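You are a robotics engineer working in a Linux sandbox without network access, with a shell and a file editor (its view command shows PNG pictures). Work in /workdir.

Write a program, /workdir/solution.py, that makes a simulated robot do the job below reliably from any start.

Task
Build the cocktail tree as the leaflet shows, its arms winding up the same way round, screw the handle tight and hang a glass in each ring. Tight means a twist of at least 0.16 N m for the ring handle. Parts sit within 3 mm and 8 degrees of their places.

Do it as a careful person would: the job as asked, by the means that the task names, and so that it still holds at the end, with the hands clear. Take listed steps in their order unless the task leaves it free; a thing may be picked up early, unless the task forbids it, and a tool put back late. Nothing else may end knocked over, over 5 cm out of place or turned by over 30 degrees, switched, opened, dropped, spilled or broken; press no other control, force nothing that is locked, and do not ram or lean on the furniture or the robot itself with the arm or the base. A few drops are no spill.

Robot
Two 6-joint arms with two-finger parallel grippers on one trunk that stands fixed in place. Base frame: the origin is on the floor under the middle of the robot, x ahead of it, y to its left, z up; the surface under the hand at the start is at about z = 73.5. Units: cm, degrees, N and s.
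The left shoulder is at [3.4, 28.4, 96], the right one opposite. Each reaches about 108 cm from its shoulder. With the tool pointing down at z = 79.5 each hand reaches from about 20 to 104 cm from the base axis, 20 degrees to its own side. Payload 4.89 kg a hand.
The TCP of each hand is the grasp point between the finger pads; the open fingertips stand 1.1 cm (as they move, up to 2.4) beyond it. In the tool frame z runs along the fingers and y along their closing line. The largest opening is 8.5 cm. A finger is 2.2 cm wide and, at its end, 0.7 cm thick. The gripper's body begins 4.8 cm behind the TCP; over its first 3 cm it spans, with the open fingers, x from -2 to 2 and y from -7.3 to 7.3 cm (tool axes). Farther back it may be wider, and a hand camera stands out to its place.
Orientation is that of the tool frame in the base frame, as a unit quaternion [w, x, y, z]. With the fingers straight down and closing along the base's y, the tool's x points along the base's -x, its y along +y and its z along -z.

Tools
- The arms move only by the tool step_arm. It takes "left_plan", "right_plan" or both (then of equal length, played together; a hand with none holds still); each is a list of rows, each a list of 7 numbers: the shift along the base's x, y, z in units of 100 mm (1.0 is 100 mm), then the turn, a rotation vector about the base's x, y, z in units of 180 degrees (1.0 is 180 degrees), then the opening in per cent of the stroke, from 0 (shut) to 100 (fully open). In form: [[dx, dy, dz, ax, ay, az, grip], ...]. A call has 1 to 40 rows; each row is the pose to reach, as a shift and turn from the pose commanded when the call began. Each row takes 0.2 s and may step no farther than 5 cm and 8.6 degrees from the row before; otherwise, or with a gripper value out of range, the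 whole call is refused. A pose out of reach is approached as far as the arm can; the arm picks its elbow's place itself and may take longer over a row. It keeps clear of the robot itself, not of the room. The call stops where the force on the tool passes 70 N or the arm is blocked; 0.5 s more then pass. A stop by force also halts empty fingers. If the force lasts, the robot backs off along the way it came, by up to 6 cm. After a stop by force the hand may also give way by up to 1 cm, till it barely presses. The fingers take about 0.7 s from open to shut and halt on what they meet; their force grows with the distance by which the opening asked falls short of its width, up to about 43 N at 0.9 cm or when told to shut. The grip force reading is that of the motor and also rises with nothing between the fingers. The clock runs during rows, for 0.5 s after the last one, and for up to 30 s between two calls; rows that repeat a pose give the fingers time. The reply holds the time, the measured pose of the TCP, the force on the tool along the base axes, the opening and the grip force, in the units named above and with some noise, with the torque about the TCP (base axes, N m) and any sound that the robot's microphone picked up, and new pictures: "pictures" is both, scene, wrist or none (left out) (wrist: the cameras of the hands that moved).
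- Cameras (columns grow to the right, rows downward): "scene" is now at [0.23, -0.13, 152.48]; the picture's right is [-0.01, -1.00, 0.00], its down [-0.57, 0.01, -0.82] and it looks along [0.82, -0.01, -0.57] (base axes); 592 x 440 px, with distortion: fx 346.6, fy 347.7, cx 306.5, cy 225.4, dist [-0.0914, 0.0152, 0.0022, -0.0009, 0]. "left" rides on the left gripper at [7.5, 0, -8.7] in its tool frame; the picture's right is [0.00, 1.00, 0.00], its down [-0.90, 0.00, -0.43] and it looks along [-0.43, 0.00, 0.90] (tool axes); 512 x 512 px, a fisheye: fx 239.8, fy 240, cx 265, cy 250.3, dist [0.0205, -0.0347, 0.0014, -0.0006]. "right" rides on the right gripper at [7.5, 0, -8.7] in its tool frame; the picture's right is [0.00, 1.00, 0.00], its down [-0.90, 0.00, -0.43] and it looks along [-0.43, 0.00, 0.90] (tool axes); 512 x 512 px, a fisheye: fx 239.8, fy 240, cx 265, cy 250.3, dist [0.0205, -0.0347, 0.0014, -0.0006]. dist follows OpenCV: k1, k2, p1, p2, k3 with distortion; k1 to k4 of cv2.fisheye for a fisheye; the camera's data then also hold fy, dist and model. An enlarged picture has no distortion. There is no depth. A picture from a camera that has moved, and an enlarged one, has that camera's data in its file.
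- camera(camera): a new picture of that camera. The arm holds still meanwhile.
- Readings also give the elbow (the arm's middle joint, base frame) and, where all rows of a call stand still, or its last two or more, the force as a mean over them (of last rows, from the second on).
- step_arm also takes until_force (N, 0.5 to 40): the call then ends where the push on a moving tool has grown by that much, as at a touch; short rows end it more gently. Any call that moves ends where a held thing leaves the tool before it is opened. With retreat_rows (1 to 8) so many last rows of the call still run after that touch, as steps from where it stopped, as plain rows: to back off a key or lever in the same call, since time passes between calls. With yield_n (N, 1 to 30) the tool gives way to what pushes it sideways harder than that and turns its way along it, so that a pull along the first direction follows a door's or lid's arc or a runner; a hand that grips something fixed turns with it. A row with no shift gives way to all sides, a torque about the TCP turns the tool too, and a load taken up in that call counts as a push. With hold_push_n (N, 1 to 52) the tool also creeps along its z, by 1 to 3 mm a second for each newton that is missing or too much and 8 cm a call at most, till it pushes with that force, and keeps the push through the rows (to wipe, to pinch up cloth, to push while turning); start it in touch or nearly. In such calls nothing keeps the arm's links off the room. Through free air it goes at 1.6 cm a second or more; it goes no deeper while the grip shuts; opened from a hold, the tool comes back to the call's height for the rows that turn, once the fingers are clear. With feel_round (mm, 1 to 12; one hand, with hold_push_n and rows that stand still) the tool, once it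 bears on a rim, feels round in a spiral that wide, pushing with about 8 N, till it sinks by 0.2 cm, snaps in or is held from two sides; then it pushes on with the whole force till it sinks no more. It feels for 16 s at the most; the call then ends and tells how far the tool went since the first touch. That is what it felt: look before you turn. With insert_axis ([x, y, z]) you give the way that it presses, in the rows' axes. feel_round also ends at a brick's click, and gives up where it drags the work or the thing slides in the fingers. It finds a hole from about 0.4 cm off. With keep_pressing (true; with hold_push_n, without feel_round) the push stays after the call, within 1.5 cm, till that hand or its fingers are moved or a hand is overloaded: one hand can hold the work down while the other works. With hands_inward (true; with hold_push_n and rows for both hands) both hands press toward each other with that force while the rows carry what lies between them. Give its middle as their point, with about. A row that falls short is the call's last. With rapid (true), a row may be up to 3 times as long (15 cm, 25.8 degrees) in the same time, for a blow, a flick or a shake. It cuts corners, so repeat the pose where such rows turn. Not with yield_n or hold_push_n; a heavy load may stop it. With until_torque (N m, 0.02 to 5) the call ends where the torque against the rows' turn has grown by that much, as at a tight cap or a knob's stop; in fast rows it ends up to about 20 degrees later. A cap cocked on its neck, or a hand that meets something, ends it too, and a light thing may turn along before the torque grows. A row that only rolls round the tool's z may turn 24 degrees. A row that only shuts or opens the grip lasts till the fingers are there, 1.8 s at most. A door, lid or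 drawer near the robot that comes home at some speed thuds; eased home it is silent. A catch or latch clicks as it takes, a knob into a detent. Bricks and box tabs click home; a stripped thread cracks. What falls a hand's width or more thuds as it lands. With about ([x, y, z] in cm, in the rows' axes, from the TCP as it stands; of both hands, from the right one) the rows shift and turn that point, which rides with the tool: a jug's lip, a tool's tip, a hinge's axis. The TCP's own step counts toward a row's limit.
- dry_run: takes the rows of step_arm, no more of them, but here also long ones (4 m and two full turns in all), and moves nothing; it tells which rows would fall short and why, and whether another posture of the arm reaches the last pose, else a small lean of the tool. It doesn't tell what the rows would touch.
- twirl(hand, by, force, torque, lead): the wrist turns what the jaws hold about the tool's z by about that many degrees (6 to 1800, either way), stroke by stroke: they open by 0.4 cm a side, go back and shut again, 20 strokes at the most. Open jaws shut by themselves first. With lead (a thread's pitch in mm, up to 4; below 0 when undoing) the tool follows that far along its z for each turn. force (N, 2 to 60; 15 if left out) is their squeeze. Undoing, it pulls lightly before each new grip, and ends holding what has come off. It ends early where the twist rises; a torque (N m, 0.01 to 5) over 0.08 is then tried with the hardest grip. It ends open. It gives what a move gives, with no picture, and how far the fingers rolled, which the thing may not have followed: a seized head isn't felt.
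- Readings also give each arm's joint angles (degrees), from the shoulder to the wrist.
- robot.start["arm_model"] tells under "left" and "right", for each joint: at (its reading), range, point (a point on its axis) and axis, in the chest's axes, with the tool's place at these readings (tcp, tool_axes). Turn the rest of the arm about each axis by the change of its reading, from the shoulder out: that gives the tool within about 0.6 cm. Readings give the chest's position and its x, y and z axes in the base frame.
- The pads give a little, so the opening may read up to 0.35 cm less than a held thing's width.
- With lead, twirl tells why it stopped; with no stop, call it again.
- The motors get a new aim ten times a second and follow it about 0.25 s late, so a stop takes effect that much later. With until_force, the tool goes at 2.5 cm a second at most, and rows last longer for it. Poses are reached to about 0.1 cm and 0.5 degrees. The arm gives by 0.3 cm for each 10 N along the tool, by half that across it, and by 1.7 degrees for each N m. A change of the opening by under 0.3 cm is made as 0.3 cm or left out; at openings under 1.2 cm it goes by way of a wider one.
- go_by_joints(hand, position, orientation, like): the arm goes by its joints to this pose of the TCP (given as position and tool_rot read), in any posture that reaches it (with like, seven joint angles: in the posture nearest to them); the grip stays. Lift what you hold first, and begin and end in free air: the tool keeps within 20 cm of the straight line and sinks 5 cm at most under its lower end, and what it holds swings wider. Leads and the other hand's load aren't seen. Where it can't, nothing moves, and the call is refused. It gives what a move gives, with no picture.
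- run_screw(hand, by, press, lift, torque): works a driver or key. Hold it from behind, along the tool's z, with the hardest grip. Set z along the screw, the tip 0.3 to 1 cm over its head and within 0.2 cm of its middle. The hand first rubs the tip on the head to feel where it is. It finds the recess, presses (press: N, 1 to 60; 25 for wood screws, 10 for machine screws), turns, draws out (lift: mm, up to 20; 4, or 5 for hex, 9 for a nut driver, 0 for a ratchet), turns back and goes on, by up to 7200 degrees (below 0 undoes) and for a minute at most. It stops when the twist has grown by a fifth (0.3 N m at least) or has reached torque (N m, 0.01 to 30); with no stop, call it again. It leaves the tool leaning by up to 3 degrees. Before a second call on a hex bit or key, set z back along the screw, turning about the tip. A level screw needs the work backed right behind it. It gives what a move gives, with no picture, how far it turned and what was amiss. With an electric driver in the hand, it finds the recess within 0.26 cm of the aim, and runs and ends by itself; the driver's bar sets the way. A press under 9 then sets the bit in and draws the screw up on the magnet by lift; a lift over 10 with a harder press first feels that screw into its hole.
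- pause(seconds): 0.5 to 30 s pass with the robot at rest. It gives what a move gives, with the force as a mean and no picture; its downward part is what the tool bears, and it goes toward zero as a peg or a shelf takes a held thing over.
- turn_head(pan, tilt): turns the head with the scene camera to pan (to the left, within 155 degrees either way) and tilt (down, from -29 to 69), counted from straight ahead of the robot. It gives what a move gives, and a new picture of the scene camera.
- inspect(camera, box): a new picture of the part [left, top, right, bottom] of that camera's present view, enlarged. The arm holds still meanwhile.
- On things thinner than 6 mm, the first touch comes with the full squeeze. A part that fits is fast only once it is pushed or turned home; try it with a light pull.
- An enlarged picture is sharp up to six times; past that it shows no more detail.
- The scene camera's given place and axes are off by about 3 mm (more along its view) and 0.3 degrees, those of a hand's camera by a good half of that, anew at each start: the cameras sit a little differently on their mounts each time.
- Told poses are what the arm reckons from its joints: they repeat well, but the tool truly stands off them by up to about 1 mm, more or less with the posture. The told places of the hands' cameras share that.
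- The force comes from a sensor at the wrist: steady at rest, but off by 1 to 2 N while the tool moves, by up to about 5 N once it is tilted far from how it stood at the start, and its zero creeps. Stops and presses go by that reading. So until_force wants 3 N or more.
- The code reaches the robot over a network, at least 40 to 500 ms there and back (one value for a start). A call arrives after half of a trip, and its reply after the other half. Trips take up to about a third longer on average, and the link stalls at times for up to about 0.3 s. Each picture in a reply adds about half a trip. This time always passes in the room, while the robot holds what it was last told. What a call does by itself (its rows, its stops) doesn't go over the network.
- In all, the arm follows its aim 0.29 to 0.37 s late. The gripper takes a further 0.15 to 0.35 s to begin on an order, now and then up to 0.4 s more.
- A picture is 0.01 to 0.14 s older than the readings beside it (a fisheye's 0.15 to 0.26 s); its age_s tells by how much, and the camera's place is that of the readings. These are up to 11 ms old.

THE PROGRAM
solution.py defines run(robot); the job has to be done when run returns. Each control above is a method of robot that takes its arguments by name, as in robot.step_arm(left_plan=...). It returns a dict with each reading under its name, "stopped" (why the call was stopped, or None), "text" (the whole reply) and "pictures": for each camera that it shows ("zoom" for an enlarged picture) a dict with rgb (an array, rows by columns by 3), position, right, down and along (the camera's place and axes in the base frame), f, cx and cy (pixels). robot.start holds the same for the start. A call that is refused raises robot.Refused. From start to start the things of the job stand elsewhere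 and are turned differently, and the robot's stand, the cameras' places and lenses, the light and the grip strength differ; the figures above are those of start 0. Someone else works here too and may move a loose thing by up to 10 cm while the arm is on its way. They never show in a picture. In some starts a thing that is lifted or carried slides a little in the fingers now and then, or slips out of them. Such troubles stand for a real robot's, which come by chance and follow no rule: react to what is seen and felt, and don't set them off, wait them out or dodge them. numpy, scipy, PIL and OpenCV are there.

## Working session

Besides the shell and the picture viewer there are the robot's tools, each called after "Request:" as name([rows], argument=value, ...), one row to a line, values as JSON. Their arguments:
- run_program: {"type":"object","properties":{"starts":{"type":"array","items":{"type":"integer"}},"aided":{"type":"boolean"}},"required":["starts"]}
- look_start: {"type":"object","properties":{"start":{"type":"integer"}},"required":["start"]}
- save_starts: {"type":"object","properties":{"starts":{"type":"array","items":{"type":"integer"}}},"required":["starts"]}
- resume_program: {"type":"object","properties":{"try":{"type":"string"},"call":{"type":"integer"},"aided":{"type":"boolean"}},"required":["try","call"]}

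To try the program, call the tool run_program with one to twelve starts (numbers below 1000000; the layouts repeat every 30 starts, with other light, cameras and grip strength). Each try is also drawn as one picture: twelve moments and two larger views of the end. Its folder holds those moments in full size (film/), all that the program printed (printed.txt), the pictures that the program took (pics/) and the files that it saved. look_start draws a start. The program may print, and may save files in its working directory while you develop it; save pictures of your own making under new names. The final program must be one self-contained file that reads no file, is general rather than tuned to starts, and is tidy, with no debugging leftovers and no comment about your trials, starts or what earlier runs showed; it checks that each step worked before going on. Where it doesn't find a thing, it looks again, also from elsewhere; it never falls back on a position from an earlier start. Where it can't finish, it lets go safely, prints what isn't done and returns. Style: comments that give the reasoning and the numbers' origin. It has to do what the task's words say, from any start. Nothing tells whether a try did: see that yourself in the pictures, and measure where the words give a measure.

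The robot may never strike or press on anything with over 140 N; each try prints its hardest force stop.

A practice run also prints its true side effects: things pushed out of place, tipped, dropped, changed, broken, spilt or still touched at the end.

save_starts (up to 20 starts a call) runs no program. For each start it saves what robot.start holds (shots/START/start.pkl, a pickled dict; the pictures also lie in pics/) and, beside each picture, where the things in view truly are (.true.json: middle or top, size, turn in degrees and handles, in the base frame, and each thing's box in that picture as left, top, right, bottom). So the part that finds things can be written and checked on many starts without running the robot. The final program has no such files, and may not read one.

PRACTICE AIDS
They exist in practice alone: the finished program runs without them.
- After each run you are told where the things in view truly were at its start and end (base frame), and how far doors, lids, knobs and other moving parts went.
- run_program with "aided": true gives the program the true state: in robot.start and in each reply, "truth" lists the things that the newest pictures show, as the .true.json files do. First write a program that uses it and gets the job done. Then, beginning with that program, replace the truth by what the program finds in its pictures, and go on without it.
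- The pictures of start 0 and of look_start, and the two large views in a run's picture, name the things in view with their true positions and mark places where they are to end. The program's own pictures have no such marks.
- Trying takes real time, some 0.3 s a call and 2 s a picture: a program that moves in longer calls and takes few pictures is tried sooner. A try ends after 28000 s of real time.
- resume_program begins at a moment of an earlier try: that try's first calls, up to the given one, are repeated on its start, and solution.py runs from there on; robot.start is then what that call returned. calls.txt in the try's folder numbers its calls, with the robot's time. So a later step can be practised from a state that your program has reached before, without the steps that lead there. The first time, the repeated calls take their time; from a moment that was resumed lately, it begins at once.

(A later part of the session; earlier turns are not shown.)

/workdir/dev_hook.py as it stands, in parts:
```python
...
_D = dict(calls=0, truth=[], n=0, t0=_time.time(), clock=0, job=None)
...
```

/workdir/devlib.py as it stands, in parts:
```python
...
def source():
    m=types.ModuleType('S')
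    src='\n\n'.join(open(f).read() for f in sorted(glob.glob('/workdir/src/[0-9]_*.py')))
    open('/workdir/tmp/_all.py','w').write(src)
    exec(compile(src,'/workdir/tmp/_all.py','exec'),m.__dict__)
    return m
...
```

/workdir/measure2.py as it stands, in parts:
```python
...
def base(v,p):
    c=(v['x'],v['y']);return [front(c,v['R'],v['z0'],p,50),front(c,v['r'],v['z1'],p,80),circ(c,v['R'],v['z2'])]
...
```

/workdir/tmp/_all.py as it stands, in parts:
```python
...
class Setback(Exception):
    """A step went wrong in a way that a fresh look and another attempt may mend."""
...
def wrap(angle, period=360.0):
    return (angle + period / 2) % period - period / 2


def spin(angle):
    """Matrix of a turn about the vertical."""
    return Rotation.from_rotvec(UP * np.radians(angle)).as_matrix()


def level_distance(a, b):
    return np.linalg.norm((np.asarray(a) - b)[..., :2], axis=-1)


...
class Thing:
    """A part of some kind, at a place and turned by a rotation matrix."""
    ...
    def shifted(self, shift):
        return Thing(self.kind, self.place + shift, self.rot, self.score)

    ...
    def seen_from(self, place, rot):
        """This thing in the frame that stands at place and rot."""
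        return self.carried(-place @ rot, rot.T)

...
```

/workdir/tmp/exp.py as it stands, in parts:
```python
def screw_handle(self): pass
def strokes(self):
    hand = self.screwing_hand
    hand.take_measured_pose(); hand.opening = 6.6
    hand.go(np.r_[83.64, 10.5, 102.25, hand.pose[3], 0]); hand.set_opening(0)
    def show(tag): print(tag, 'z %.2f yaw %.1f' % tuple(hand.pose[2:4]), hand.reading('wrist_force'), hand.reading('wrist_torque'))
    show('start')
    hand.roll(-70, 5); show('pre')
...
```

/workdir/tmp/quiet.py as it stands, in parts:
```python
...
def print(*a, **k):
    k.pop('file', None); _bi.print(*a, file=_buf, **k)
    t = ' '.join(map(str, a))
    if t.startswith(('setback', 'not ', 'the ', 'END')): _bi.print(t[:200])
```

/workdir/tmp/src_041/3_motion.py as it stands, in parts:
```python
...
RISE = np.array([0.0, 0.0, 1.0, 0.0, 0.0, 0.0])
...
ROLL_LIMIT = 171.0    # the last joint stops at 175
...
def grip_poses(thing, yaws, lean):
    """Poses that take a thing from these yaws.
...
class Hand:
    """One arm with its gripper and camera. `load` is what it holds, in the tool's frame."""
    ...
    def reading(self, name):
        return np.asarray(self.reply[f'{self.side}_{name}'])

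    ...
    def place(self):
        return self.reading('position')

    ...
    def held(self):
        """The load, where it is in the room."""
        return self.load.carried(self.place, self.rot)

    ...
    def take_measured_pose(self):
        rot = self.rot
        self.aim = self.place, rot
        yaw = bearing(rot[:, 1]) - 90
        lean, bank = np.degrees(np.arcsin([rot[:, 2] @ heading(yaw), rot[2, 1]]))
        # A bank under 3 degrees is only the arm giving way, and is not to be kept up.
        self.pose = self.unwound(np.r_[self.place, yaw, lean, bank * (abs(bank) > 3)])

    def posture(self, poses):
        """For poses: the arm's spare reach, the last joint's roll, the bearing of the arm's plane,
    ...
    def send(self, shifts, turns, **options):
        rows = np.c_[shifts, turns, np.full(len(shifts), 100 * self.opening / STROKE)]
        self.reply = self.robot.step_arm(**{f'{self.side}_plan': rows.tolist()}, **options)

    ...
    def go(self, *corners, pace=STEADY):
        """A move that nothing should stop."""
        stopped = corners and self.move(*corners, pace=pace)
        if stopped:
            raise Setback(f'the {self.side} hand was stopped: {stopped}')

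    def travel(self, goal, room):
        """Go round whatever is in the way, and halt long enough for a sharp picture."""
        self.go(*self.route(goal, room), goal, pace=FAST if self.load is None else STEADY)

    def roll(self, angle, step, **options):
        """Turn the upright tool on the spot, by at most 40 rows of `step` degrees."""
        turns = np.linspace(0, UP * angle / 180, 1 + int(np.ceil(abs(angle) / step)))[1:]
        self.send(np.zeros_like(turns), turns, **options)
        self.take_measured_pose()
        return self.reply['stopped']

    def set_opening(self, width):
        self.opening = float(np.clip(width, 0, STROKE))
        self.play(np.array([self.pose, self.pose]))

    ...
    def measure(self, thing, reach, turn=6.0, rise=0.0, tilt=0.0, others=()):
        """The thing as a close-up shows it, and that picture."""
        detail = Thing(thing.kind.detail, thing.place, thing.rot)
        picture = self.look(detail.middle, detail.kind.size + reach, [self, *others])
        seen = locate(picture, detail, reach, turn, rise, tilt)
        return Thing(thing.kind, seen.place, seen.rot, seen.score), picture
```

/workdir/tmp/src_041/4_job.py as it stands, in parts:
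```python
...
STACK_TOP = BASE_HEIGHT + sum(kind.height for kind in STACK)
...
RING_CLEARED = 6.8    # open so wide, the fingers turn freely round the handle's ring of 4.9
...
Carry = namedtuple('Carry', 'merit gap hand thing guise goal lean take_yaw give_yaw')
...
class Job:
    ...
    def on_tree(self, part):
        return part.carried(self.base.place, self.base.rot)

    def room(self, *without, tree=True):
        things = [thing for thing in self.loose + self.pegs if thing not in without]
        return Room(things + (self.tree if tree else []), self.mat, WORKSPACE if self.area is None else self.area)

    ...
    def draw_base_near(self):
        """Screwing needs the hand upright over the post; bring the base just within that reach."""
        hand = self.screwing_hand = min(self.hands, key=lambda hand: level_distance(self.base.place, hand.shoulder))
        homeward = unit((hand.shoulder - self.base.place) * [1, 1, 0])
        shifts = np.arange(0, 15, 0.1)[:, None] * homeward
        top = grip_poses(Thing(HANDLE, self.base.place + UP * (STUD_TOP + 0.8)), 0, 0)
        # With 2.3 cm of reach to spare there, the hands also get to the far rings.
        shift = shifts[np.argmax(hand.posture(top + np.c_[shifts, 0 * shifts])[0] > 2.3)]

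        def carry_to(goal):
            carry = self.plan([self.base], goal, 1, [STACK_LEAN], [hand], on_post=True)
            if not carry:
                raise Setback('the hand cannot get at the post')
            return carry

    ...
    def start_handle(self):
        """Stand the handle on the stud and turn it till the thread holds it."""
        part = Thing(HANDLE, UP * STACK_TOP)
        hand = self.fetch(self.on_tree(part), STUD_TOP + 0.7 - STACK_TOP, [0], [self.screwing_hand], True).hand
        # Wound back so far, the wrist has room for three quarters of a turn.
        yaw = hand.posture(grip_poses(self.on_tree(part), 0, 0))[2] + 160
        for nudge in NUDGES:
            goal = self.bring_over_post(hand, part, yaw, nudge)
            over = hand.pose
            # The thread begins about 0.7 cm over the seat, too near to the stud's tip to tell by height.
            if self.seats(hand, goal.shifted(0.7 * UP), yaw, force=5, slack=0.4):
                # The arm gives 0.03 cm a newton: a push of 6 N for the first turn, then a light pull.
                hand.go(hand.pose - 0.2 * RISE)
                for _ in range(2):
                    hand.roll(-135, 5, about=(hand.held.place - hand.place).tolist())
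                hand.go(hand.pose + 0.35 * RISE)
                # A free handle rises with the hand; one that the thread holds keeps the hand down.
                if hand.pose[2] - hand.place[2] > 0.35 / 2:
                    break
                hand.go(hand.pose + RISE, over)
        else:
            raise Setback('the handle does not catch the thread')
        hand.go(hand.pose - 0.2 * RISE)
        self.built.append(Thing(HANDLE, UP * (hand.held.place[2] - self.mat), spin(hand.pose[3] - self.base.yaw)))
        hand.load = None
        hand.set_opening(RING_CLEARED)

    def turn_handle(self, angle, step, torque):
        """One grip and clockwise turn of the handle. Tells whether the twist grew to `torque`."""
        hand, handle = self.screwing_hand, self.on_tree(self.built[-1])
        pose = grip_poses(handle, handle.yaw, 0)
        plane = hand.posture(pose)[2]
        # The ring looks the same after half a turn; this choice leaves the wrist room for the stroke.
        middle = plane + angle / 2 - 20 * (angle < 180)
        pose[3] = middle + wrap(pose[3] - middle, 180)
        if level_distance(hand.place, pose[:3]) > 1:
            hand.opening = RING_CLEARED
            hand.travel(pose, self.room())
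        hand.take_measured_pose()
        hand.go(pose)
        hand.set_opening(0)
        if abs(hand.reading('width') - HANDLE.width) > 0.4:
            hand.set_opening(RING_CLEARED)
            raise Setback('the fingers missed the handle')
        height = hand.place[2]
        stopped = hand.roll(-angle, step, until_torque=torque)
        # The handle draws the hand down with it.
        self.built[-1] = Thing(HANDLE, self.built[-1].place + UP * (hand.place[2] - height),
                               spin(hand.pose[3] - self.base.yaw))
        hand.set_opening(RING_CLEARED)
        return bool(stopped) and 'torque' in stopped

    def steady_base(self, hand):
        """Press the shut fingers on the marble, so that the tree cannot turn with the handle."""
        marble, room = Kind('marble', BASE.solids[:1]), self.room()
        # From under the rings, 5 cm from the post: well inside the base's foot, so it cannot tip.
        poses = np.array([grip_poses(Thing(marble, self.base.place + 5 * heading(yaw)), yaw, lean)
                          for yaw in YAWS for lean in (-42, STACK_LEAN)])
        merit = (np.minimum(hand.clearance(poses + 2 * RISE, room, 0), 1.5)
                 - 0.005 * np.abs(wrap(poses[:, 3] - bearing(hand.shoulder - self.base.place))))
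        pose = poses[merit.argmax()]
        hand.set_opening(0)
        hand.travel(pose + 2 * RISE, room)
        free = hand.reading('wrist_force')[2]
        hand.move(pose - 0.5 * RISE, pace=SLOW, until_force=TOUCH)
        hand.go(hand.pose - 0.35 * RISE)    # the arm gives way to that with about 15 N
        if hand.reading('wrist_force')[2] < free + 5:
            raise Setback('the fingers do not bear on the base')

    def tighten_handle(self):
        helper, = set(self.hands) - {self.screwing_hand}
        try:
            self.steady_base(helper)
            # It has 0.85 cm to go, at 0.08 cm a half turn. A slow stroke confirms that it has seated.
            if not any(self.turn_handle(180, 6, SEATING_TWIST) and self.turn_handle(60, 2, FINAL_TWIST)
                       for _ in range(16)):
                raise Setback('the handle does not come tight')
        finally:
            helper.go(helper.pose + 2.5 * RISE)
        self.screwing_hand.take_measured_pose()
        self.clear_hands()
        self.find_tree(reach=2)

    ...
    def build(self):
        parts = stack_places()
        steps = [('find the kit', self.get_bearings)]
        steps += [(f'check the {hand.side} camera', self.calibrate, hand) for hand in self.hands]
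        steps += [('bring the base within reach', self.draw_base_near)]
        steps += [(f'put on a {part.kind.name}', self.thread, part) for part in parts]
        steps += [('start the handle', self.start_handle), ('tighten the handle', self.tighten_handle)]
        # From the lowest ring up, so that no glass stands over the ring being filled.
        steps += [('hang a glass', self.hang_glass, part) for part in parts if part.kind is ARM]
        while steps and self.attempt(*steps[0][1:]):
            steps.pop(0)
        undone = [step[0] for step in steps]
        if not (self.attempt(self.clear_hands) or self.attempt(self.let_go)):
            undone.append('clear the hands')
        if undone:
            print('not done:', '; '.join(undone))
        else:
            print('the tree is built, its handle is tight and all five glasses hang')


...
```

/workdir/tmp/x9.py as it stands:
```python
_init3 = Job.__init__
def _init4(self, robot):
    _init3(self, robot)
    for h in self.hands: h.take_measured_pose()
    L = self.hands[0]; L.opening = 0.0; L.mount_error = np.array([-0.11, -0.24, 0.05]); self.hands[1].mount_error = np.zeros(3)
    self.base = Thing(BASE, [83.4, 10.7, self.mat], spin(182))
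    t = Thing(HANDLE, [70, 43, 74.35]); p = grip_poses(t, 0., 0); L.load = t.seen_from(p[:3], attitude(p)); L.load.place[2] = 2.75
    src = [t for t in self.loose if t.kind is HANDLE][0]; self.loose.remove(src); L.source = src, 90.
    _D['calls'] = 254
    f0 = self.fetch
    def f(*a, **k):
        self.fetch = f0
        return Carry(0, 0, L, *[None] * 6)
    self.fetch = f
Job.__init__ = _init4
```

View /workdir/tmp/m77.png

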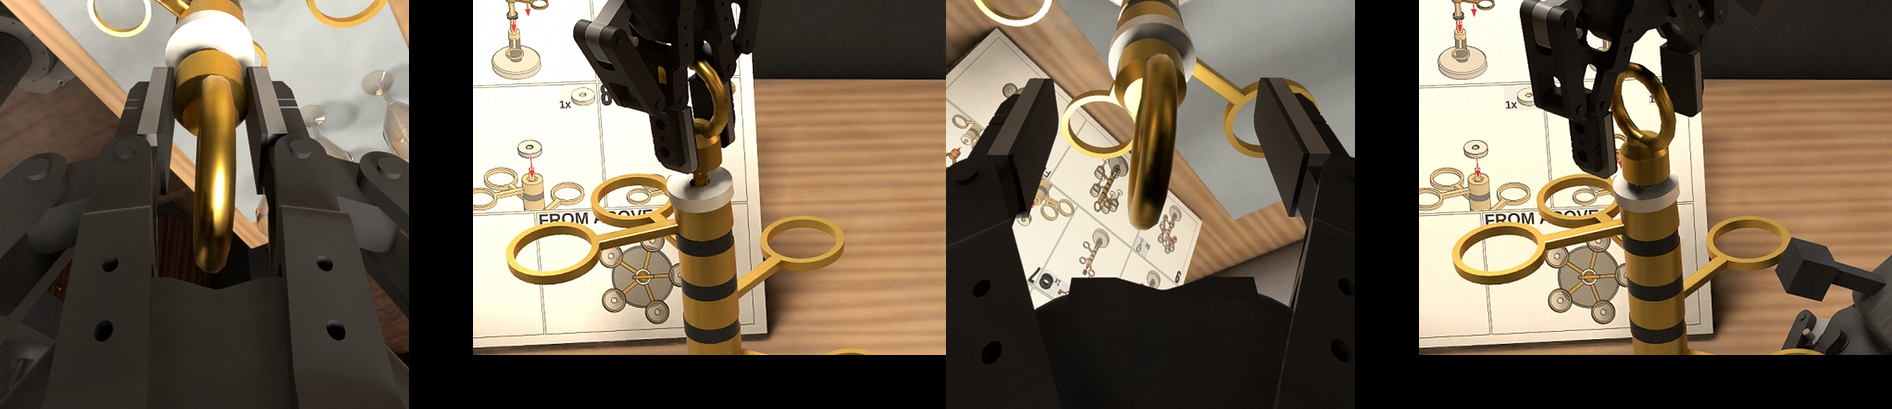

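```bash
cd /workdir
python3 - <<'EOF'
def edit(p,pairs):
    s=open(p).read()
    for a,b in pairs:
        assert s.count(a)==1,a
        s=s.replace(a,b)
    open(p,'w').write(s)
edit('src/3_motion.py',[("""    def set_opening(self, width):
""","""    def strain(self, rise):
        \"\"\"Raise the commanded pose while a contact holds the hand, whose arm and fingers give 0.04 cm
        a newton. Returns the upward force on the tool, as a mean over rows that stand still.\"\"\"
        self.send(np.tile(UP * rise / 10, (3, 1)), np.zeros((3, 3)))
        self.take_measured_pose()
        return self.reading('wrist_force')[2]

    def set_opening(self, width):
""")])
edit('src/4_job.py',[
("""            over = hand.pose
            # The thread begins""","""            over, free = hand.pose, hand.strain(0)
            # The thread begins"""),
("""                # The arm gives 0.03 cm a newton: a push of 6 N for the first turn, then a light pull.
                hand.go(hand.pose - 0.2 * RISE)
                for _ in range(2):
                    hand.roll(-135, 5, about=(hand.held.place - hand.place).tolist())
                hand.go(hand.pose + 0.35 * RISE)
                # A free handle rises with the hand; one that the thread holds keeps the hand down.
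                if hand.pose[2] - hand.place[2] > 0.35 / 2:
                    break
""","""                for _ in range(2):
                    hand.strain(-0.15)
                    hand.roll(-135, 5, about=(hand.held.place - hand.place).tolist())
                # A free handle rises with the hand; one that the thread holds pulls back. Steps of 4 N
                # keep the pull under the tree's weight.
                if any(hand.strain(0.15) < free - 4.5 for _ in range(7)):
                    break
"""),
("""        hand.go(hand.pose - 0.2 * RISE)
        self.built.append(Thing(HANDLE, UP * (hand.held.place[2] - self.mat), spin(hand.pose[3] - self.base.yaw)))
        hand.load = None
        hand.set_opening(RING_CLEARED)
""","""        hand.strain(-0.2)
        hand.load = None
        hand.set_opening(RING_CLEARED)

    def find_handle(self):
        \"\"\"Measure the height and turn of the handle on the stud, with the open fingers round it.\"\"\"
        hand = self.screwing_hand
        if self.built[-1].kind is not HANDLE:
            self.built.append(Thing(HANDLE, UP * (STACK_TOP + 0.7)))
        handle = self.on_tree(self.built[-1])
        if level_distance(hand.place, handle.place) > 1:
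            hand.opening = RING_CLEARED
            hand.travel(self.handle_grip(0), self.room())
        seen, _ = hand.measure(handle, 0.7, turn=90, rise=0.7)
        self.built.pop()
        if seen.score < FAIR_FIT:
            raise Setback('the handle is not on the stud')
        self.built.append(Thing(HANDLE, UP * (seen.place[2] - self.mat), spin(seen.yaw - self.base.yaw)))

    def handle_grip(self, roll):
        \"\"\"Of the two poses that take the handle on the stud, the one with the wrist nearer to this roll.\"\"\"
        handle = self.on_tree(self.built[-1])
        pose = grip_poses(handle, handle.yaw, 0)
        wanted = self.screwing_hand.posture(pose)[2] + roll
        pose[3] = wanted + wrap(pose[3] - wanted, 180)
        return pose
"""),
("""        hand, handle = self.screwing_hand, self.on_tree(self.built[-1])
        pose = grip_poses(handle, handle.yaw, 0)
        plane = hand.posture(pose)[2]
        # The ring looks the same after half a turn; this choice leaves the wrist room for the stroke.
        middle = plane + angle / 2 - 20 * (angle < 180)
        pose[3] = middle + wrap(pose[3] - middle, 180)
        if level_distance(hand.place, pose[:3]) > 1:
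            hand.opening = RING_CLEARED
            hand.travel(pose, self.room())
        hand.take_measured_pose()
        hand.go(pose)
""","""        hand = self.screwing_hand
        hand.take_measured_pose()
        # Within 90 degrees of this roll, the wrist has room for the stroke.
        hand.go(self.handle_grip(min(angle / 2, ROLL_LIMIT - 95)))
"""),
("""        height = hand.place[2]
        stopped =""","""        hand.strain(-0.1)    # to follow the thread, or to find it again
        height = hand.place[2]
        stopped ="""),
("""        hand.go(hand.pose - 0.35 * RISE)    # the arm gives way to that with about 15 N
        if hand.reading('wrist_force')[2] < free + 5:
""","""        if hand.strain(-0.35) < free + 5:
"""),
("""    def tighten_handle(self):
        helper, = set(self.hands) - {self.screwing_hand}
""","""    def screw_handle(self):
        # A handle that is nowhere on the table may have been left on the stud.
        if any(thing.kind.standing is HANDLE for thing in self.loose):
            self.start_handle()
        self.find_handle()
        helper, = set(self.hands) - {self.screwing_hand}
"""),
("""[('start the handle', self.start_handle), ('tighten the handle', self.tighten_handle)]""","""[('screw the handle tight', self.screw_handle)]"""),
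])
EOF
grep -h -E 'SCREW' runs/038_start6[37]/log.txt runs/036_start5[78]/log.txt | cut -c1-150 | awk '{print $3,$5,$6,$7,$8,$9,$10}' | tr '\n' '|' | cut -c1-3500
```

```text
-135 [ 83.38 10.32 102.8 12.18 2.56|-135 [ 83.45 10.52 102.74 -122.71 2.26|-180 [ 83.54 10.48 102.83 -122.61 -0.21|-180 [ 83.5 10.56 102.79 -122.51 -0.36|-180 [ 83.52 10.49 102.77 -122.1 -0.26|-180 [ 83.55 10.51 102.69 -122.1 -0.2|-180 [ 83.63 10.47 102.76 -121.95 -0.21|-180 [ 83.49 10.43 102.79 -121.69 -0.3|-180 [ 83.54 10.52 102.72 -121.33 -0.3|-180 [ 83.57 10.45 102.73 -121.33 -0.26|-180 [ 83.54 10.51 102.75 -121.08 -0.4|-180 [ 83.5 10.51 102.73 -1.95 -0.35|-60 [ 83.61 10.48 102.72 -25.41 0.06|-135 [ 83.45 10.92 102.81 12.86 -0.04|-135 [ 83.44 10.82 102.74 -122.61 -0.05|-180 [ 83.37 10.66 102.83 -122.77 0.26|-180 [ 83.38 10.69 102.79 -122.87 0.21|-180 [ 83.37 10.68 102.67 -122.77 0.26|-180 [ 83.37 10.71 102.72 -123.03 0.1|-180 [ 83.41 10.74 102.58 -123.18 -0.1|-180 [ 83.37 10.7 102.56 -123.38 0.3|-180 [ 83.38 10.73 102.52 -123.38 0.05|-180 [ 83.35 10.69 102.42 -123.28 0.16|-180 [ 83.46 10.87 102.35 -123.28 -0.15|-180 [ 83.51 10.82 102.32 13.44 0.09|-60 [ 83.42 10.77 102.33 -2.86 0.|-135 [ 83.47 10.49 102.88 12.52 -0.11|-135 [ 83.51 10.7 102.82 -122.36 -0.2|-180 [ 83.61 10.68 102.96 -122.1 -0.41|-180 [ 83.54 10.66 102.87 -122. 0.|-180 [ 83.59 10.65 102.8 -122. -0.3|-180 [ 83.57 10.69 102.68 -121.85 -0.31|-180 [ 83.54 10.62 102.65 -121.85 0.|-180 [ 83.53 10.65 102.53 -121.69 -0.06|-180 [ 83.54 10.67 102.52 -121.59 -0.1|-180 [ 83.54 10.69 102.41 -121.43 -0.06|-180 [ 83.53 10.67 102.39 -121.43 -0.14|-180 [ 83.48 10.57 102.39 28.6 0.11|-60 [ 83.52 10.59 102.37 -20.15 -0.17|-135 [ 83.41 10.57 102.81 12.63 -0.43|-135 [ 83.46 10.74 102.74 -122.51 -0.51|-180 [ 83.43 10.75 102.9 -122.77 -0.16|-180 [ 83.42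 10.73 102.81 -122.61 -0.36|-180 [ 83.47 10.69 102.78 -122.77 0.|-180 [ 83.47 10.71 102.8 -123.03 -0.15|-180 [ 83.41 10.72 102.77 -123.03 -0.36|-180 [ 83.4 10.68 102.67 -122.77 -0.1|-180 [ 83.46 10.74 102.63 -123.03 0.|-180 [ 83.37 10.7 102.53 -123.18 -0.26|-180 [ 83.39 10.71 102.56 -123.28 -0.36|-180 [ 83.34 10.63 102.46 28.24 0.25|-60 [ 83.34 10.65 102.57 20.51 -0.21|
```

```bash
cd /workdir && python3 - <<'EOF'
s=open('src/4_job.py').read()
a=s.index("    def find_handle(self):"); b=s.index("    def steady_base(self, hand):")
s=s[:a]+'''    def handle_grip(self):
        """The pose that takes the handle on the stud, with the wrist wound back for a stroke.

        Its height is that for the seated handle; the pads hold the hub 0.8 cm higher up just as well.
        """
        handle = self.on_tree(self.built[-1])
        pose = grip_poses(handle, handle.yaw, 0)
        # The ring looks the same after half a turn, so the wrist's roll can always be -20 to 160.
        middle = self.screwing_hand.posture(pose)[2] + 70
        pose[3] = middle + wrap(pose[3] - middle, 180)
        return pose

    def find_handle(self):
        """Check that the handle is on the stud and measure its turn, with the open fingers round it."""
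        hand = self.screwing_hand
        if self.built[-1].kind is not HANDLE:
            self.built.append(Thing(HANDLE, UP * STACK_TOP))
        if level_distance(hand.place, self.base.place) > 1:
            hand.opening = RING_CLEARED
            hand.travel(self.handle_grip() + 0.5 * RISE, self.room())
        seen, _ = hand.measure(self.on_tree(self.built.pop()).shifted(0.5 * UP), 0.7, turn=90, rise=0.7)
        if seen.score < FAIR_FIT:
            raise Setback('the handle is not on the stud')
        self.built.append(Thing(HANDLE, UP * STACK_TOP, spin(seen.yaw - self.base.yaw)))

    def turn_handle(self, angle, step, torque):
        """One grip and clockwise turn of the handle. Tells whether the twist grew to `torque`."""
        hand = self.screwing_hand
        hand.take_measured_pose()
        hand.go(self.handle_grip())
        hand.set_opening(0)
        if abs(hand.reading('width') - HANDLE.width) > 0.4:
            hand.set_opening(RING_CLEARED)
            raise Setback('the fingers missed the handle')
        hand.strain(-0.1)    # to follow the thread, or to find it again
        stopped = hand.roll(-min(angle, ROLL_LIMIT + hand.posture(hand.pose)[1]), step, until_torque=torque)
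        self.built[-1].rot = spin(hand.pose[3] - self.base.yaw)
        hand.set_opening(RING_CLEARED)
        return bool(stopped) and 'torque' in stopped

'''+s[b:]
open('src/4_job.py','w').write(s)
EOF
sed -n '/def start_handle/,/def hang_glass/p' src/4_job.py
cat > tmp/x10.py <<'EOF'
_strain = Hand.strain
def _strain2(self, rise):
    f = _strain(self, rise); print('  c%d STRAIN %s %.2f z %.2f Fz %.1f' % (_D['calls'], self.side[0], rise, self.place[2], f)); return f
Hand.strain = _strain2
EOF
cat tmp/x10.py - > tmp/x11.py <<'EOF'
_init3 = Job.__init__
def _init4(self, robot):
    _init3(self, robot)
    for h in self.hands: h.take_measured_pose()
    L, Rr = self.hands; L.opening = 6.8; L.mount_error = np.array([-0.11, -0.24, 0.05]); Rr.mount_error = np.zeros(3)
    self.mat = 74.42; self.base = Thing(BASE, [83.42, 10.65, self.mat], spin(181))
    self.loose = [t for t in self.loose if t.kind is not HANDLE]
    _D['calls'] = 270
    Rr.opening = 0.0; Rr.go(Rr.pose + 2.5 * RISE)
Job.__init__ = _init4
EOF
./mkdev.sh 16 runs/038_start67/ck_238.pkl tmp/x11.py
```

```text
    def start_handle(self):
        """Stand the handle on the stud and turn it till the thread holds it."""
        part = Thing(HANDLE, UP * STACK_TOP)
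        hand = self.fetch(self.on_tree(part), STUD_TOP + 0.7 - STACK_TOP, [0], [self.screwing_hand], True).hand
        # Wound back so far, the wrist has room for three quarters of a turn.
        yaw = hand.posture(grip_poses(self.on_tree(part), 0, 0))[2] + 160
        for nudge in NUDGES:
            goal = self.bring_over_post(hand, part, yaw, nudge)
            over, free = hand.pose, hand.strain(0)
            # The thread begins about 0.7 cm over the seat, too near to the stud's tip to tell by height.
            if self.seats(hand, goal.shifted(0.7 * UP), yaw, force=5, slack=0.4):
                for _ in range(2):
                    hand.strain(-0.15)
                    hand.roll(-135, 5, about=(hand.held.place - hand.place).tolist())
                # A free handle rises with the hand; one that the thread holds pulls back. Steps of 4 N
                # keep the pull under the tree's weight.
                if any(hand.strain(0.15) < free - 4.5 for _ in range(7)):
                    break
                hand.go(hand.pose + RISE, over)
        else:
            raise Setback('the handle does not catch the thread')
        hand.strain(-0.2)
        hand.load = None
        hand.set_opening(RING_CLEARED)

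    def handle_grip(self):
        """The pose that takes the handle on the stud, with the wrist wound back for a stroke.

        Its height is that for the seated handle; the pads hold the hub 0.8 cm higher up just as well.
        """
        handle = self.on_tree(self.built[-1])
        pose = grip_poses(handle, handle.yaw, 0)
        # The ring looks the same after half a turn, so the wrist's roll can always be -20 to 160.
        middle = self.screwing_hand.posture(pose)[2] + 70
        pose[3] = middle + wrap(pose[3] - middle, 180)
        return pose

    def find_handle(self):
        """Check that the handle is on the stud and measure its turn, with the open fingers round it."""
        hand = self.screwing_hand
        if self.built[-1].kind is not HANDLE:
            self.built.append(Thing(HANDLE, UP * STACK_TOP))
        if level_distance(hand.place, self.base.place) > 1:
            hand.opening = RING_CLEARED
            hand.travel(self.handle_grip() + 0.5 * RISE, self.room())
        seen, _ = hand.measure(self.on_tree(self.built.pop()).shifted(0.5 * UP), 0.7, turn=90, rise=0.7)
        if seen.score < FAIR_FIT:
            raise Setback('the handle is not on the stud')
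        self.built.append(Thing(HANDLE, UP * STACK_TOP, spin(seen.yaw - self.base.yaw)))

    def turn_handle(self, angle, step, torque):
        """One grip and clockwise turn of the handle. Tells whether the twist grew to `torque`."""
        hand = self.screwing_hand
        hand.take_measured_pose()
        hand.go(self.handle_grip())
        hand.set_opening(0)
        if abs(hand.reading('width') - HANDLE.width) > 0.4:
            hand.set_opening(RING_CLEARED)
            raise Setback('the fingers missed the handle')
        hand.strain(-0.1)    # to follow the thread, or to find it again
        stopped = hand.roll(-min(angle, ROLL_LIMIT + hand.posture(hand.pose)[1]), step, until_torque=torque)
        self.built[-1].rot = spin(hand.pose[3] - self.base.yaw)
        hand.set_opening(RING_CLEARED)
        return bool(stopped) and 'torque' in stopped

    def steady_base(self, hand):
        """Press the shut fingers on the marble, so that the tree cannot turn with the handle."""
        marble, room = Kind('marble', BASE.solids[:1]), self.room()
        # From under the rings, 5 cm from the post: well inside the base's foot, so it cannot tip.
        poses = np.array([grip_poses(Thing(marble, self.base.place + 5 * heading(yaw)), yaw, lean)
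                          for yaw in YAWS for lean in (-42, STACK_LEAN)])
        merit = (np.minimum(hand.clearance(poses + 2 * RISE, room, 0), 1.5)
                 - 0.005 * np.abs(wrap(poses[:, 3] - bearing(hand.shoulder - self.base.place))))
        pose = poses[merit.argmax()]
        hand.set_opening(0)
        hand.travel(pose + 2 * RISE, room)
        free = hand.reading('wrist_force')[2]
        hand.move(pose - 0.5 * RISE, pace=SLOW, until_force=TOUCH)
        if hand.strain(-0.35) < free + 5:
            raise Setback('the fingers do not bear on the base')

    def screw_handle(self):
        # A handle that is nowhere on the table may have been left on the stud.
        if any(thing.kind.standing is HANDLE for thing in self.loose):
            self.start_handle()
        self.find_handle()
        helper, = set(self.hands) - {self.screwing_hand}
        try:
            self.steady_base(helper)
            # It has 0.85 cm to go, at 0.08 cm a half turn. A slow stroke confirms that it has seated.
            if not any(self.turn_handle(180, 6, SEATING_TWIST) and self.turn_handle(60, 2, FINAL_TWIST)
                       for _ in range(16)):
                raise Setback('the handle does not come tight')
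        finally:
            helper.go(helper.pose + 2.5 * RISE)
        self.screwing_hand.take_measured_pose()
        self.clear_hands()
        self.find_tree(reach=2)

    def hang_glass(self, arm):
```

Request:
resume_program(try="041_start77", call=270)

```text
start 77: the program ran to its end; ended at 882 s after 94 calls; force stops 0; side effects: none; picture: runs/046_start77/film.png
truly, at the start (base frame, cm): long sleeve middle [90.3, -4.5, 78.1], turned -90.0 degrees; ring arm middle [90.8, 27.2, 75.4], turned 90.0 degrees; cordial glass middle [90.8, -18.0, 79.4], turned -90.0 degrees; short spacer middle [82.8, -4.0, 74.9], turned -90.0 degrees; ring arm middle [81.8, 27.2, 75.4], turned 90.0 degrees; cordial glass middle [90.8, -28.0, 79.4], turned -90.0 degrees; short spacer middle [75.8, -4.0, 74.9], turned -90.0 degrees; ring arm middle [72.8, 27.2, 75.4], turned 90.0 degrees; cordial glass middle [81.3, -18.5, 79.4], turned -90.0 degrees; short spacer middle [75.8, -10.5, 74.9], turned -90.0 degrees; ring arm middle [87.8, 42.2, 75.4], turned 90.0 degrees; cordial glass middle [81.3, -28.5, 79.4], turned -90.0 degrees; short spacer middle [82.8, -10.5, 74.9], turned -90.0 degrees; ring arm middle [78.8, 42.2, 75.4], turned 90.0 degrees; cordial glass middle [72.3, -23.0, 79.4], turned -90.0 degrees; top collar middle [90.3, -11.0, 74.8], turned -90.0 degrees
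truly, at the end (base frame, cm): long sleeve middle [83.1, 11.2, 80.8], turned -75.0 degrees; ring arm middle [87.1, 8.6, 91.5], turned -33.0 degrees; cordial glass middle [90.7, -18.0, 79.4], turned -90.0 degrees; short spacer middle [83.1, 11.2, 87.0], turned -78.0 degrees; ring arm middle [78.4, 10.8, 85.5], turned -176.0 degrees; cordial glass middle [90.7, -28.0, 79.4], turned -90.0 degrees; short spacer middle [83.1, 11.2, 90.0], turned -74.0 degrees; ring arm middle [81.4, 15.5, 97.5], turned 110.0 degrees; cordial glass middle [81.2, -18.5, 79.4], turned -90.0 degrees; short spacer middle [83.1, 11.1, 93.0], turned -85.0 degrees; ring arm middle [81.9, 6.6, 88.5], turned -105.0 degrees; cordial glass middle [81.2, -28.5, 79.4], turned -90.0 degrees; short spacer middle [83.1, 11.2, 96.0], turned -75.0 degrees; ring arm middle [86.7, 14.1, 94.5], turned 39.0 degrees; cordial glass middle [72.2, -23.0, 79.4], turned -90.0 degrees; top collar middle [83.1, 11.1, 98.9], turned 26.0 degrees
setback: the fingers do not bear on the base
END calls 364 clock 882 real 900
```

```bash
cd /workdir && sed 's/;  on the row.*//' runs/046_start77/log.txt | cut -c1-165
```

```text
  c271 r [ 85.22   4.7   81.89 -72.06 -52.25   0.  ] n1  e[ 0.04  0.   -0.44] F[-2.7  1.2 -2.4] T[ 0.14 -0.25 -0.25] w0.00/20 
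STEP 16 screw_handle   [call 271, clock 597, real 7]
  c272 SEE ring handle [ 83.3   10.41 100.18] yaw -131.3 tilt 0.0 score 0.84 moved [-0.12 -0.24  0.31] 47.7 truth-err 
  c273 r [ 85.22   4.7   81.89 -72.06 -52.25   0.  ] n2  e[0.04 0.   0.1 ] F[-2.6  1.7 -2. ] T[ 0.05 -0.24 -0.24] w0.00/21 
  c274 r [ 85.34   4.74  81.42 -72.   -52.     0.  ] n4  e[0.03 0.08 0.08] F[-3.1  0.6 -1.3] T[ 0.07 -0.31 -0.32] w0.00/21 
  c275 r [ 85.34   4.74  78.92 -72.   -52.     0.  ] n4 {'until_force': 4.0} e[-0.05 -0.07  0.45] F[-2.8  1.6 -0.5] T[ 0.05 -0.28 -0.24] w0.00/16 stopped in row 4 (r
  c276 STRAIN r -0.35 z 79.36 Fz 3.6
  c277 r [ 85.3    4.67  81.86 -71.56 -52.24   0.  ] n1  e[ 0.02  0.02 -0.34] F[-2.5  1.1 -1.6] T[ 0.06 -0.25 -0.23] w0.00/20 
setback: the fingers do not bear on the base
  c278 l [ 47.99  55.99 104.    -0.     0.     0.  ] n24  e[-0.01 -0.02  0.02] F[ 0.  -0.1  0. ] T[ 0.02 -0.02  0.02] w6.88/0 
  c279 r [ 47.99 -56.01 104.     0.     0.     0.  ] n31  e[-0.02  0.   -0.04] F[ 0.7  0.9 -1. ] T[-0.13  0.12 -0.01] w0.00/21 
  c280 SEE tree [82.73 11.14 74.42] yaw 179.6 score 0.85 was [83.42 10.65 74.42] -179.0 6.0s
  c283 STOCK 4.5s kept 2 (min 0.64) new: gla(90.1,-27.5,-0|0.66) gla(90.2,-17.5,0|0.62) gla(80.6,-28.1,0|0.61)
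  c284 l [ 82.73  11.14 102.79  48.66   0.     0.  ] n21  e[ 0.01 -0.01 -0.05] F[ 0.5  0.7 -0.1] T[-0.1   0.05  0.03] w6.88/0 
  c285 SEE ring handle [ 83.3   10.4  100.16] yaw -131.4 tilt 0.0 score 0.70 moved [ 0.57 -0.74  0.29] -0.0 truth-err 
  c286 r [ 47.99 -56.01 104.     0.     0.     0.  ] n2  e[ 0.    0.03 -0.04] F[-0.3  0.5 -0.3] T[-0.07 -0.02  0.  ] w0.00/21 
  c287 r [ 84.65   5.23  81.42 -72.   -52.     0.  ] n28  e[-0.04 -0.02  0.  ] F[-2.9  1.6 -1.3] T[ 0.   -0.29 -0.25] w0.00/22 
  c288 r [ 84.65   5.23  78.92 -72.   -52.     0.  ] n4 {'until_force': 4.0} e[ 0.09 -0.04  0.47] F[-2.7  0.7 -0.2] T[ 0.02 -0.29 -0.27] w0.00/21 stopped in row 4 (r
  c289 STRAIN r -0.35 z 79.38 Fz 4.7
  c290 l [ 82.73  11.14 102.29  48.63   0.     0.  ] n1  e[-0.03 -0.    0.05] F[0.7 0.3 0.2] T[-0.06  0.07  0.02] w6.88/0 
  c291 l [ 82.73  11.14 102.29  48.63   0.     0.  ] n2  e[ 0.1  -0.19  0.23] F[ 6.4 -5.   1.8] T[-0.22 -0.1   0.02] w2.60/26 
  c292 STRAIN l -0.10 z 102.51 Fz 3.1
  c293 SCREW -180 -> [  82.95   11.02  102.42 -131.33   -0.33    0.  ] F[ 9.  -2.7  1.7] T[-0.26 -0.4   0.04] 
  c294 l [  82.95   11.02  102.42 -131.33   -0.33    0.  ] n2  e[-0.22  0.11 -0.24] F[0.4 0.3 0.2] T[-0.04  0.04  0.01] w6.85/0 
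  c296 l [ 82.73  11.14 102.29  48.67   0.     0.  ] n26  e[-0.03  0.03 -0.  ] F[0.3 0.3 0.1] T[-0.04  0.02  0.01] w6.85/0 
  c297 l [ 82.73  11.14 102.29  48.67   0.     0.  ] n2  e[ 0.13 -0.17  0.23] F[ 6.2 -4.9  3.6] T[-0.16 -0.13  0.04] w2.60/26 
  c298 STRAIN l -0.10 z 102.52 Fz 3.4
  c299 SCREW -180 -> [  82.94   11.07  102.43 -131.23   -0.28    0.  ] F[ 8.7 -2.6  1.8] T[-0.23 -0.39  0.04] 
  c300 l [  82.94   11.07  102.43 -131.23   -0.28    0.  ] n2  e[-0.22  0.05 -0.25] F[0.3 0.5 0.1] T[-0.08  0.03  0.02] w6.79/0 
  c302 l [ 82.73  11.14 102.29  48.77   0.     0.  ] n26  e[0.02 0.02 0.01] F[ 0.3  0.6 -0.4] T[-0.1   0.03  0.02] w6.79/0 
  c303 l [ 82.73  11.14 102.29  48.77   0.     0.  ] n2  e[ 0.13 -0.19  0.27] F[ 6.1 -4.6  2.3] T[-0.22 -0.19  0.02] w2.60/25 
  c304 STRAIN l -0.10 z 102.55 Fz 5.0
  c305 SCREW -180 -> [  82.96   11.06  102.46 -131.08   -0.28    0.  ] F[ 7.6 -3.3  3.7] T[-0.2  -0.21  0.05] 
  c306 l [  82.96   11.06  102.46 -131.08   -0.28    0.  ] n2  e[-0.23  0.1  -0.29] F[0.4 0.  0. ] T[0.01 0.04 0.02] w6.79/0 
  c308 l [ 82.73  11.14 102.29  48.92   0.     0.  ] n26  e[ 0.04  0.01 -0.04] F[0.6 0.3 0. ] T[-0.05  0.06  0.  ] w6.79/0 
  c309 l [ 82.73  11.14 102.29  48.92   0.     0.  ] n2  e[ 0.15 -0.16  0.25] F[ 6.1 -4.5  2.1] T[-0.15 -0.15  0.04] w2.60/26 
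  c310 STRAIN l -0.10 z 102.54 Fz 5.6
  c311 SCREW -180 -> [  82.93   11.07  102.46 -130.97   -0.33    0.  ] F[ 7.5 -2.4  3.6] T[-0.08 -0.13  0.04] 
  c312 l [  82.93   11.07  102.46 -130.97   -0.33    0.  ] n2  e[-0.22  0.07 -0.23] F[ 0.2  0.4 -0.2] T[-0.07  0.01  0.01] w6.88/0 
  c314 l [ 82.73  11.14 102.29  49.03   0.     0.  ] n26  e[ 0.02  0.05 -0.06] F[ 0.3  0.3 -0.4] T[-0.05  0.02  0.02] w6.88/0 
  c315 l [ 82.73  11.14 102.29  49.03   0.     0.  ] n2  e[ 0.14 -0.24  0.21] F[ 6.1 -5.1  2.6] T[-0.11 -0.08  0.02] w2.60/26 
  c316 STRAIN l -0.10 z 102.49 Fz 4.5
  c317 SCREW -180 -> [  82.99   11.06  102.42 -130.82   -0.18    0.  ] F[ 7.9 -1.7  1.9] T[-0.24 -0.2   0.07] 
  c318 l [  82.99   11.06  102.42 -130.82   -0.18    0.  ] n2  e[-0.27  0.11 -0.22] F[ 0.1  0.6 -0.1] T[-0.1  -0.01  0.  ] w6.85/0 
  c320 l [ 82.73  11.14 102.29  49.18   0.     0.  ] n26  e[ 0.06 -0.03 -0.08] F[0.3 0.3 0.1] T[-0.05  0.02  0.03] w6.85/0 
  c321 l [ 82.73  11.14 102.29  49.18   0.     0.  ] n2  e[ 0.12 -0.19  0.13] F[ 6.4 -4.5  2. ] T[-0.09 -0.07  0.03] w2.60/26 
  c322 STRAIN l -0.10 z 102.42 Fz 3.7
  c323 SCREW -180 -> [  82.93   11.09  102.38 -130.71   -0.18    0.  ] F[ 8.  -2.6  1.2] T[-0.16 -0.26  0.04] 
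  c324 l [  82.93   11.09  102.38 -130.71   -0.18    0.  ] n2  e[-0.18  0.09 -0.22] F[0.5 0.1 0.2] T[-0.01  0.05  0.01] w6.85/0 
  c326 l [ 82.73  11.14 102.29  49.29   0.     0.  ] n26  e[ 0.02 -0.01 -0.03] F[ 0.1  0.4 -0.1] T[-0.07  0.    0.03] w6.85/0 
  c327 l [ 82.73  11.14 102.29  49.29   0.     0.  ] n2  e[ 0.08 -0.18  0.24] F[ 6.6 -4.2  1.8] T[-0.21 -0.14  0.03] w2.60/26 
  c328 STRAIN l -0.10 z 102.52 Fz 3.3
  c329 SCREW -180 -> [  82.94   11.03  102.46 -130.46   -0.12    0.  ] F[ 8.2 -1.8  1.9] T[-0.08 -0.23  0.06] 
  c330 l [  82.94   11.03  102.46 -130.46   -0.12    0.  ] n2  e[-0.25  0.09 -0.19] F[0.6 0.2 0. ] T[-0.05  0.07  0.02] w6.85/0 
  c332 l [ 82.73  11.14 102.29  49.54   0.     0.  ] n26  e[-0.01 -0.02 -0.  ] F[ 0.4  0.3 -0.2] T[-0.07  0.02  0.01] w6.85/0 
  c333 l [ 82.73  11.14 102.29  49.54   0.     0.  ] n2  e[ 0.14 -0.21  0.14] F[ 5.6 -4.9  2.2] T[-0.16 -0.08  0.02] w2.60/26 
  c334 STRAIN l -0.10 z 102.43 Fz 4.2
  c335 SCREW -180 -> [  82.93   11.08  102.4  -130.46   -0.38    0.  ] F[ 8.6 -1.4  4.6] T[-0.01 -0.14  0.08] 
  c336 l [  82.93   11.08  102.4  -130.46   -0.38    0.  ] n2  e[-0.23  0.05 -0.29] F[0.5 0.2 0.2] T[-0.05  0.03  0.01] w6.79/0 
  c338 l [ 82.73  11.14 102.29  49.54   0.     0.  ] n26  e[ 0.05  0.01 -0.05] F[ 0.5  0.4 -0.1] T[-0.08  0.05  0.  ] w6.79/0 
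  c339 l [ 82.73  11.14 102.29  49.54   0.     0.  ] n2  e[ 0.17 -0.17  0.23] F[ 6.2 -4.1  1.8] T[-0.12 -0.14  0.01] w2.57/26 
  c340 STRAIN l -0.10 z 102.52 Fz 4.5
  c341 SCREW -180 -> [  82.9    11.07  102.43 -130.35   -0.22    0.  ] F[ 7.5 -2.7  2.4] T[-0.22 -0.2   0.06] 
  c342 l [  82.9    11.07  102.43 -130.35   -0.22    0.  ] n2  e[-0.16  0.07 -0.23] F[ 0.2  0.6 -0.4] T[-0.1   0.01  0.02] w6.85/0 
  c344 l [ 82.73  11.14 102.29  49.65   0.     0.  ] n26  e[-0.05  0.04  0.06] F[ 0.2  0.2 -0.1] T[-0.04  0.01  0.  ] w6.85/0 
  c345 l [ 82.73  11.14 102.29  49.65   0.     0.  ] n2  e[ 0.17 -0.21  0.14] F[ 6.2 -3.6  1.5] T[-0.11 -0.05  0.02] w2.57/25 
  c346 STRAIN l -0.10 z 102.43 Fz 2.4
  c347 SCREW -180 -> [  82.9    11.07  102.36 -130.2    -0.22    0.  ] F[ 7.9 -1.8  2.1] T[-0.08 -0.13  0.07] 
  c348 l [  82.9    11.07  102.36 -130.2    -0.22    0.  ] n2  e[-0.17  0.04 -0.13] F[ 0.2  0.3 -0.2] T[-0.05  0.02  0.03] w6.85/0 
  c350 l [ 82.73  11.14 102.29  49.8    0.     0.  ] n26  e[-0.03  0.05  0.03] F[0.3 0.1 0.1] T[-0.03  0.04  0.02] w6.85/0 
  c351 l [ 82.73  11.14 102.29  49.8    0.     0.  ] n2  e[ 0.14 -0.14  0.16] F[ 6.4 -3.   3.1] T[-0.1   0.03  0.04] w2.57/26 
  c352 STRAIN l -0.10 z 102.44 Fz 4.6
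  c353 SCREW -180 -> [  83.09   11.22  102.33 -112.17    0.16    0.  ] F[ 3.6  1.4 -0.3] T[ 0.02  0.03 -0.1 ] stopped in row 29 (left hand): the torque grew by the a
  c354 l [  83.09   11.22  102.33 -112.17    0.16    0.  ] n2  e[-0.05 -0.1   0.02] F[0.2 0.4 0. ] T[-0.06  0.    0.01] w6.79/0 
  c356 l [ 82.73  11.14 102.29  67.83   0.     0.  ] n26  e[ 0.02 -0.04  0.03] F[ 0.3  0.6 -0.1] T[-0.09  0.03  0.01] w6.79/0 
  c357 l [ 82.73  11.14 102.29  67.83   0.     0.  ] n2  e[ 0.03 -0.03  0.13] F[ 3.5 -1.9  0.8] T[-0.06  0.06  0.03] w2.57/26 
  c358 STRAIN l -0.10 z 102.41 Fz 3.2
  c359 SCREW -60 -> [ 82.84  11.09 102.39  56.21  -0.01  -0.  ] F[ 2.8 -1.8 -0.3] T[-0.07  0.05 -0.05] stopped in row 8 (left hand): the torque grew by the amount as
  c360 l [ 82.84  11.09 102.39  56.21  -0.01  -0.  ] n2  e[-0.07  0.09  0.02] F[ 0.4  0.2 -0.1] T[-0.03  0.02  0.01] w6.85/0 
  c361 r [ 84.69   5.19  81.88 -71.91 -52.24   0.  ] n1  e[-0.07  0.13  0.08] F[-3.6  1.6 -2.5] T[ 0.12 -0.31 -0.34] w0.00/21 
  c362 l [ 47.99  55.99 104.    -0.     0.     0.  ] n22  e[-0.03 -0.05 -0.06] F[0.3 0.1 0.1] T[-0.03  0.01  0.02] w6.85/0 
  c363 r [ 47.99 -56.01 104.     0.     0.     0.  ] n33  e[-0.03  0.03  0.  ] F[0.9 0.7 0.1] T[-0.11  0.15  0.  ] w0.00/21 
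  c364 SEE tree [82.32 11.66 74.42] yaw -176.7 score 0.89 was [82.73 11.14 74.42] -179.0 6.4s
END calls 364 clock 882 real 900
```

```bash
cd /workdir && python3 - <<'EOF'
def edit(p,pairs):
    s=open(p).read()
    for a,b in pairs:
        assert s.count(a)==1,a
        s=s.replace(a,b)
    open(p,'w').write(s)
edit('src/4_job.py',[
("""        if hand.strain(-0.35) < free + 5:
""","""        # With the tree's own weight, 8 N more give the mat enough friction for the final twist.
        if not any(hand.strain(-0.2) > free + 8 for _ in range(6)):
"""),
(""".shifted(0.5 * UP), 0.7, turn=90, rise=0.7)
        if seen.score < FAIR_FIT:
            raise Setback('the handle is not on the stud')
""",""".shifted(0.5 * UP), 1.0, turn=90, rise=0.7)
        if seen.score < FAIR_FIT:
            raise Setback('the handle is not on the stud')
        # Within the arm's own error, the look at the post is the better measure of the tree's place.
        if level_distance(seen.place, self.base.place) > 0.3:
            self.base.place[:2] = seen.place[:2]
"""),
])
EOF
cat tmp/x10.py - > tmp/x12.py <<'EOF'
_init3 = Job.__init__; _once = dict(fetch=1, bring=1, seats=1, strain=1); _rb = dict(fetch=Job.fetch, bring=Job.bring_over_post, seats=Job.seats, strain=Hand.strain)
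def _init4(self, robot):
    _init3(self, robot)
    for h in self.hands: h.take_measured_pose()
    L = self.hands[0]; L.opening = 0.0; L.mount_error = np.array([-0.11, -0.24, 0.05]); self.hands[1].mount_error = np.zeros(3)
    self.mat = 74.45; self.base = Thing(BASE, [83.42, 10.65, self.mat], spin(181)); self.head_error = self.head_error + [0.7, -0.5, 0]
    L.load = Thing(HANDLE, L.place - [0, 0, 2.67] + [-0.03, 0.05, 0], spin(L.pose[3])).seen_from(L.place, L.rot)
    L.source = [t for t in self.loose if t.kind is HANDLE][0], 90.
    print('start', L.pose, L.reading('wrist_force'))
    _D['calls'] = 258
Job.__init__ = _init4
def _first(name, value):
    def f(self, *a, **k):
        if _once[name]: _once[name] = 0; return value(self)
        return _rb[name](self, *a, **k)
    return f
def _f(self):
    self.loose.remove(self.hands[0].source[0]); return Carry(0, 0, self.hands[0], *[None] * 6)
Job.fetch = _first('fetch', _f); Job.bring_over_post = _first('bring', lambda s: s.base); Job.seats = _first('seats', lambda s: True); Hand.strain = _first('strain', lambda s: -1.3)
EOF
./mkdev.sh 16 runs/038_start67/ck_238.pkl tmp/x12.py
```

```text
(no output)
```

Request:
resume_program(try="041_start77", call=258)

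```text
start 77: the program ran to its end; ended at 845 s after 103 calls; force stops 0; side effects: none; picture: runs/047_start77/film.png
truly, at the start (base frame, cm): long sleeve middle [90.3, -4.5, 78.1], turned -90.0 degrees; ring arm middle [90.8, 27.2, 75.4], turned 90.0 degrees; cordial glass middle [90.8, -18.0, 79.4], turned -90.0 degrees; short spacer middle [82.8, -4.0, 74.9], turned -90.0 degrees; ring arm middle [81.8, 27.2, 75.4], turned 90.0 degrees; cordial glass middle [90.8, -28.0, 79.4], turned -90.0 degrees; short spacer middle [75.8, -4.0, 74.9], turned -90.0 degrees; ring arm middle [72.8, 27.2, 75.4], turned 90.0 degrees; cordial glass middle [81.3, -18.5, 79.4], turned -90.0 degrees; short spacer middle [75.8, -10.5, 74.9], turned -90.0 degrees; ring arm middle [87.8, 42.2, 75.4], turned 90.0 degrees; cordial glass middle [81.3, -28.5, 79.4], turned -90.0 degrees; short spacer middle [82.8, -10.5, 74.9], turned -90.0 degrees; ring arm middle [78.8, 42.2, 75.4], turned 90.0 degrees; cordial glass middle [72.3, -23.0, 79.4], turned -90.0 degrees; top collar middle [90.3, -11.0, 74.8], turned -90.0 degrees
truly, at the end (base frame, cm): long sleeve middle [83.5, 10.6, 80.8], turned -80.0 degrees; ring arm middle [87.3, 7.8, 91.5], turned -36.0 degrees; cordial glass middle [90.8, -18.0, 79.4], turned -90.0 degrees; short spacer middle [83.5, 10.7, 87.0], turned -81.0 degrees; ring arm middle [78.8, 10.7, 85.5], turned 179.0 degrees; cordial glass middle [90.8, -28.0, 79.4], turned -90.0 degrees; short spacer middle [83.5, 10.7, 90.0], turned -77.0 degrees; ring arm middle [82.2, 15.1, 97.5], turned 106.0 degrees; cordial glass middle [81.3, -18.5, 79.4], turned -90.0 degrees; short spacer middle [83.5, 10.6, 93.0], turned -89.0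 degrees; ring arm middle [82.0, 6.1, 88.5], turned -108.0 degrees; cordial glass middle [81.3, -28.5, 79.4], turned -90.0 degrees; short spacer middle [83.5, 10.6, 96.0], turned -76.0 degrees; ring arm middle [87.4, 13.3, 94.5], turned 35.0 degrees; cordial glass middle [72.3, -23.0, 79.4], turned -90.0 degrees; top collar middle [83.5, 10.6, 98.9], turned 25.0 degrees
END calls 361 clock 844 real 984
```

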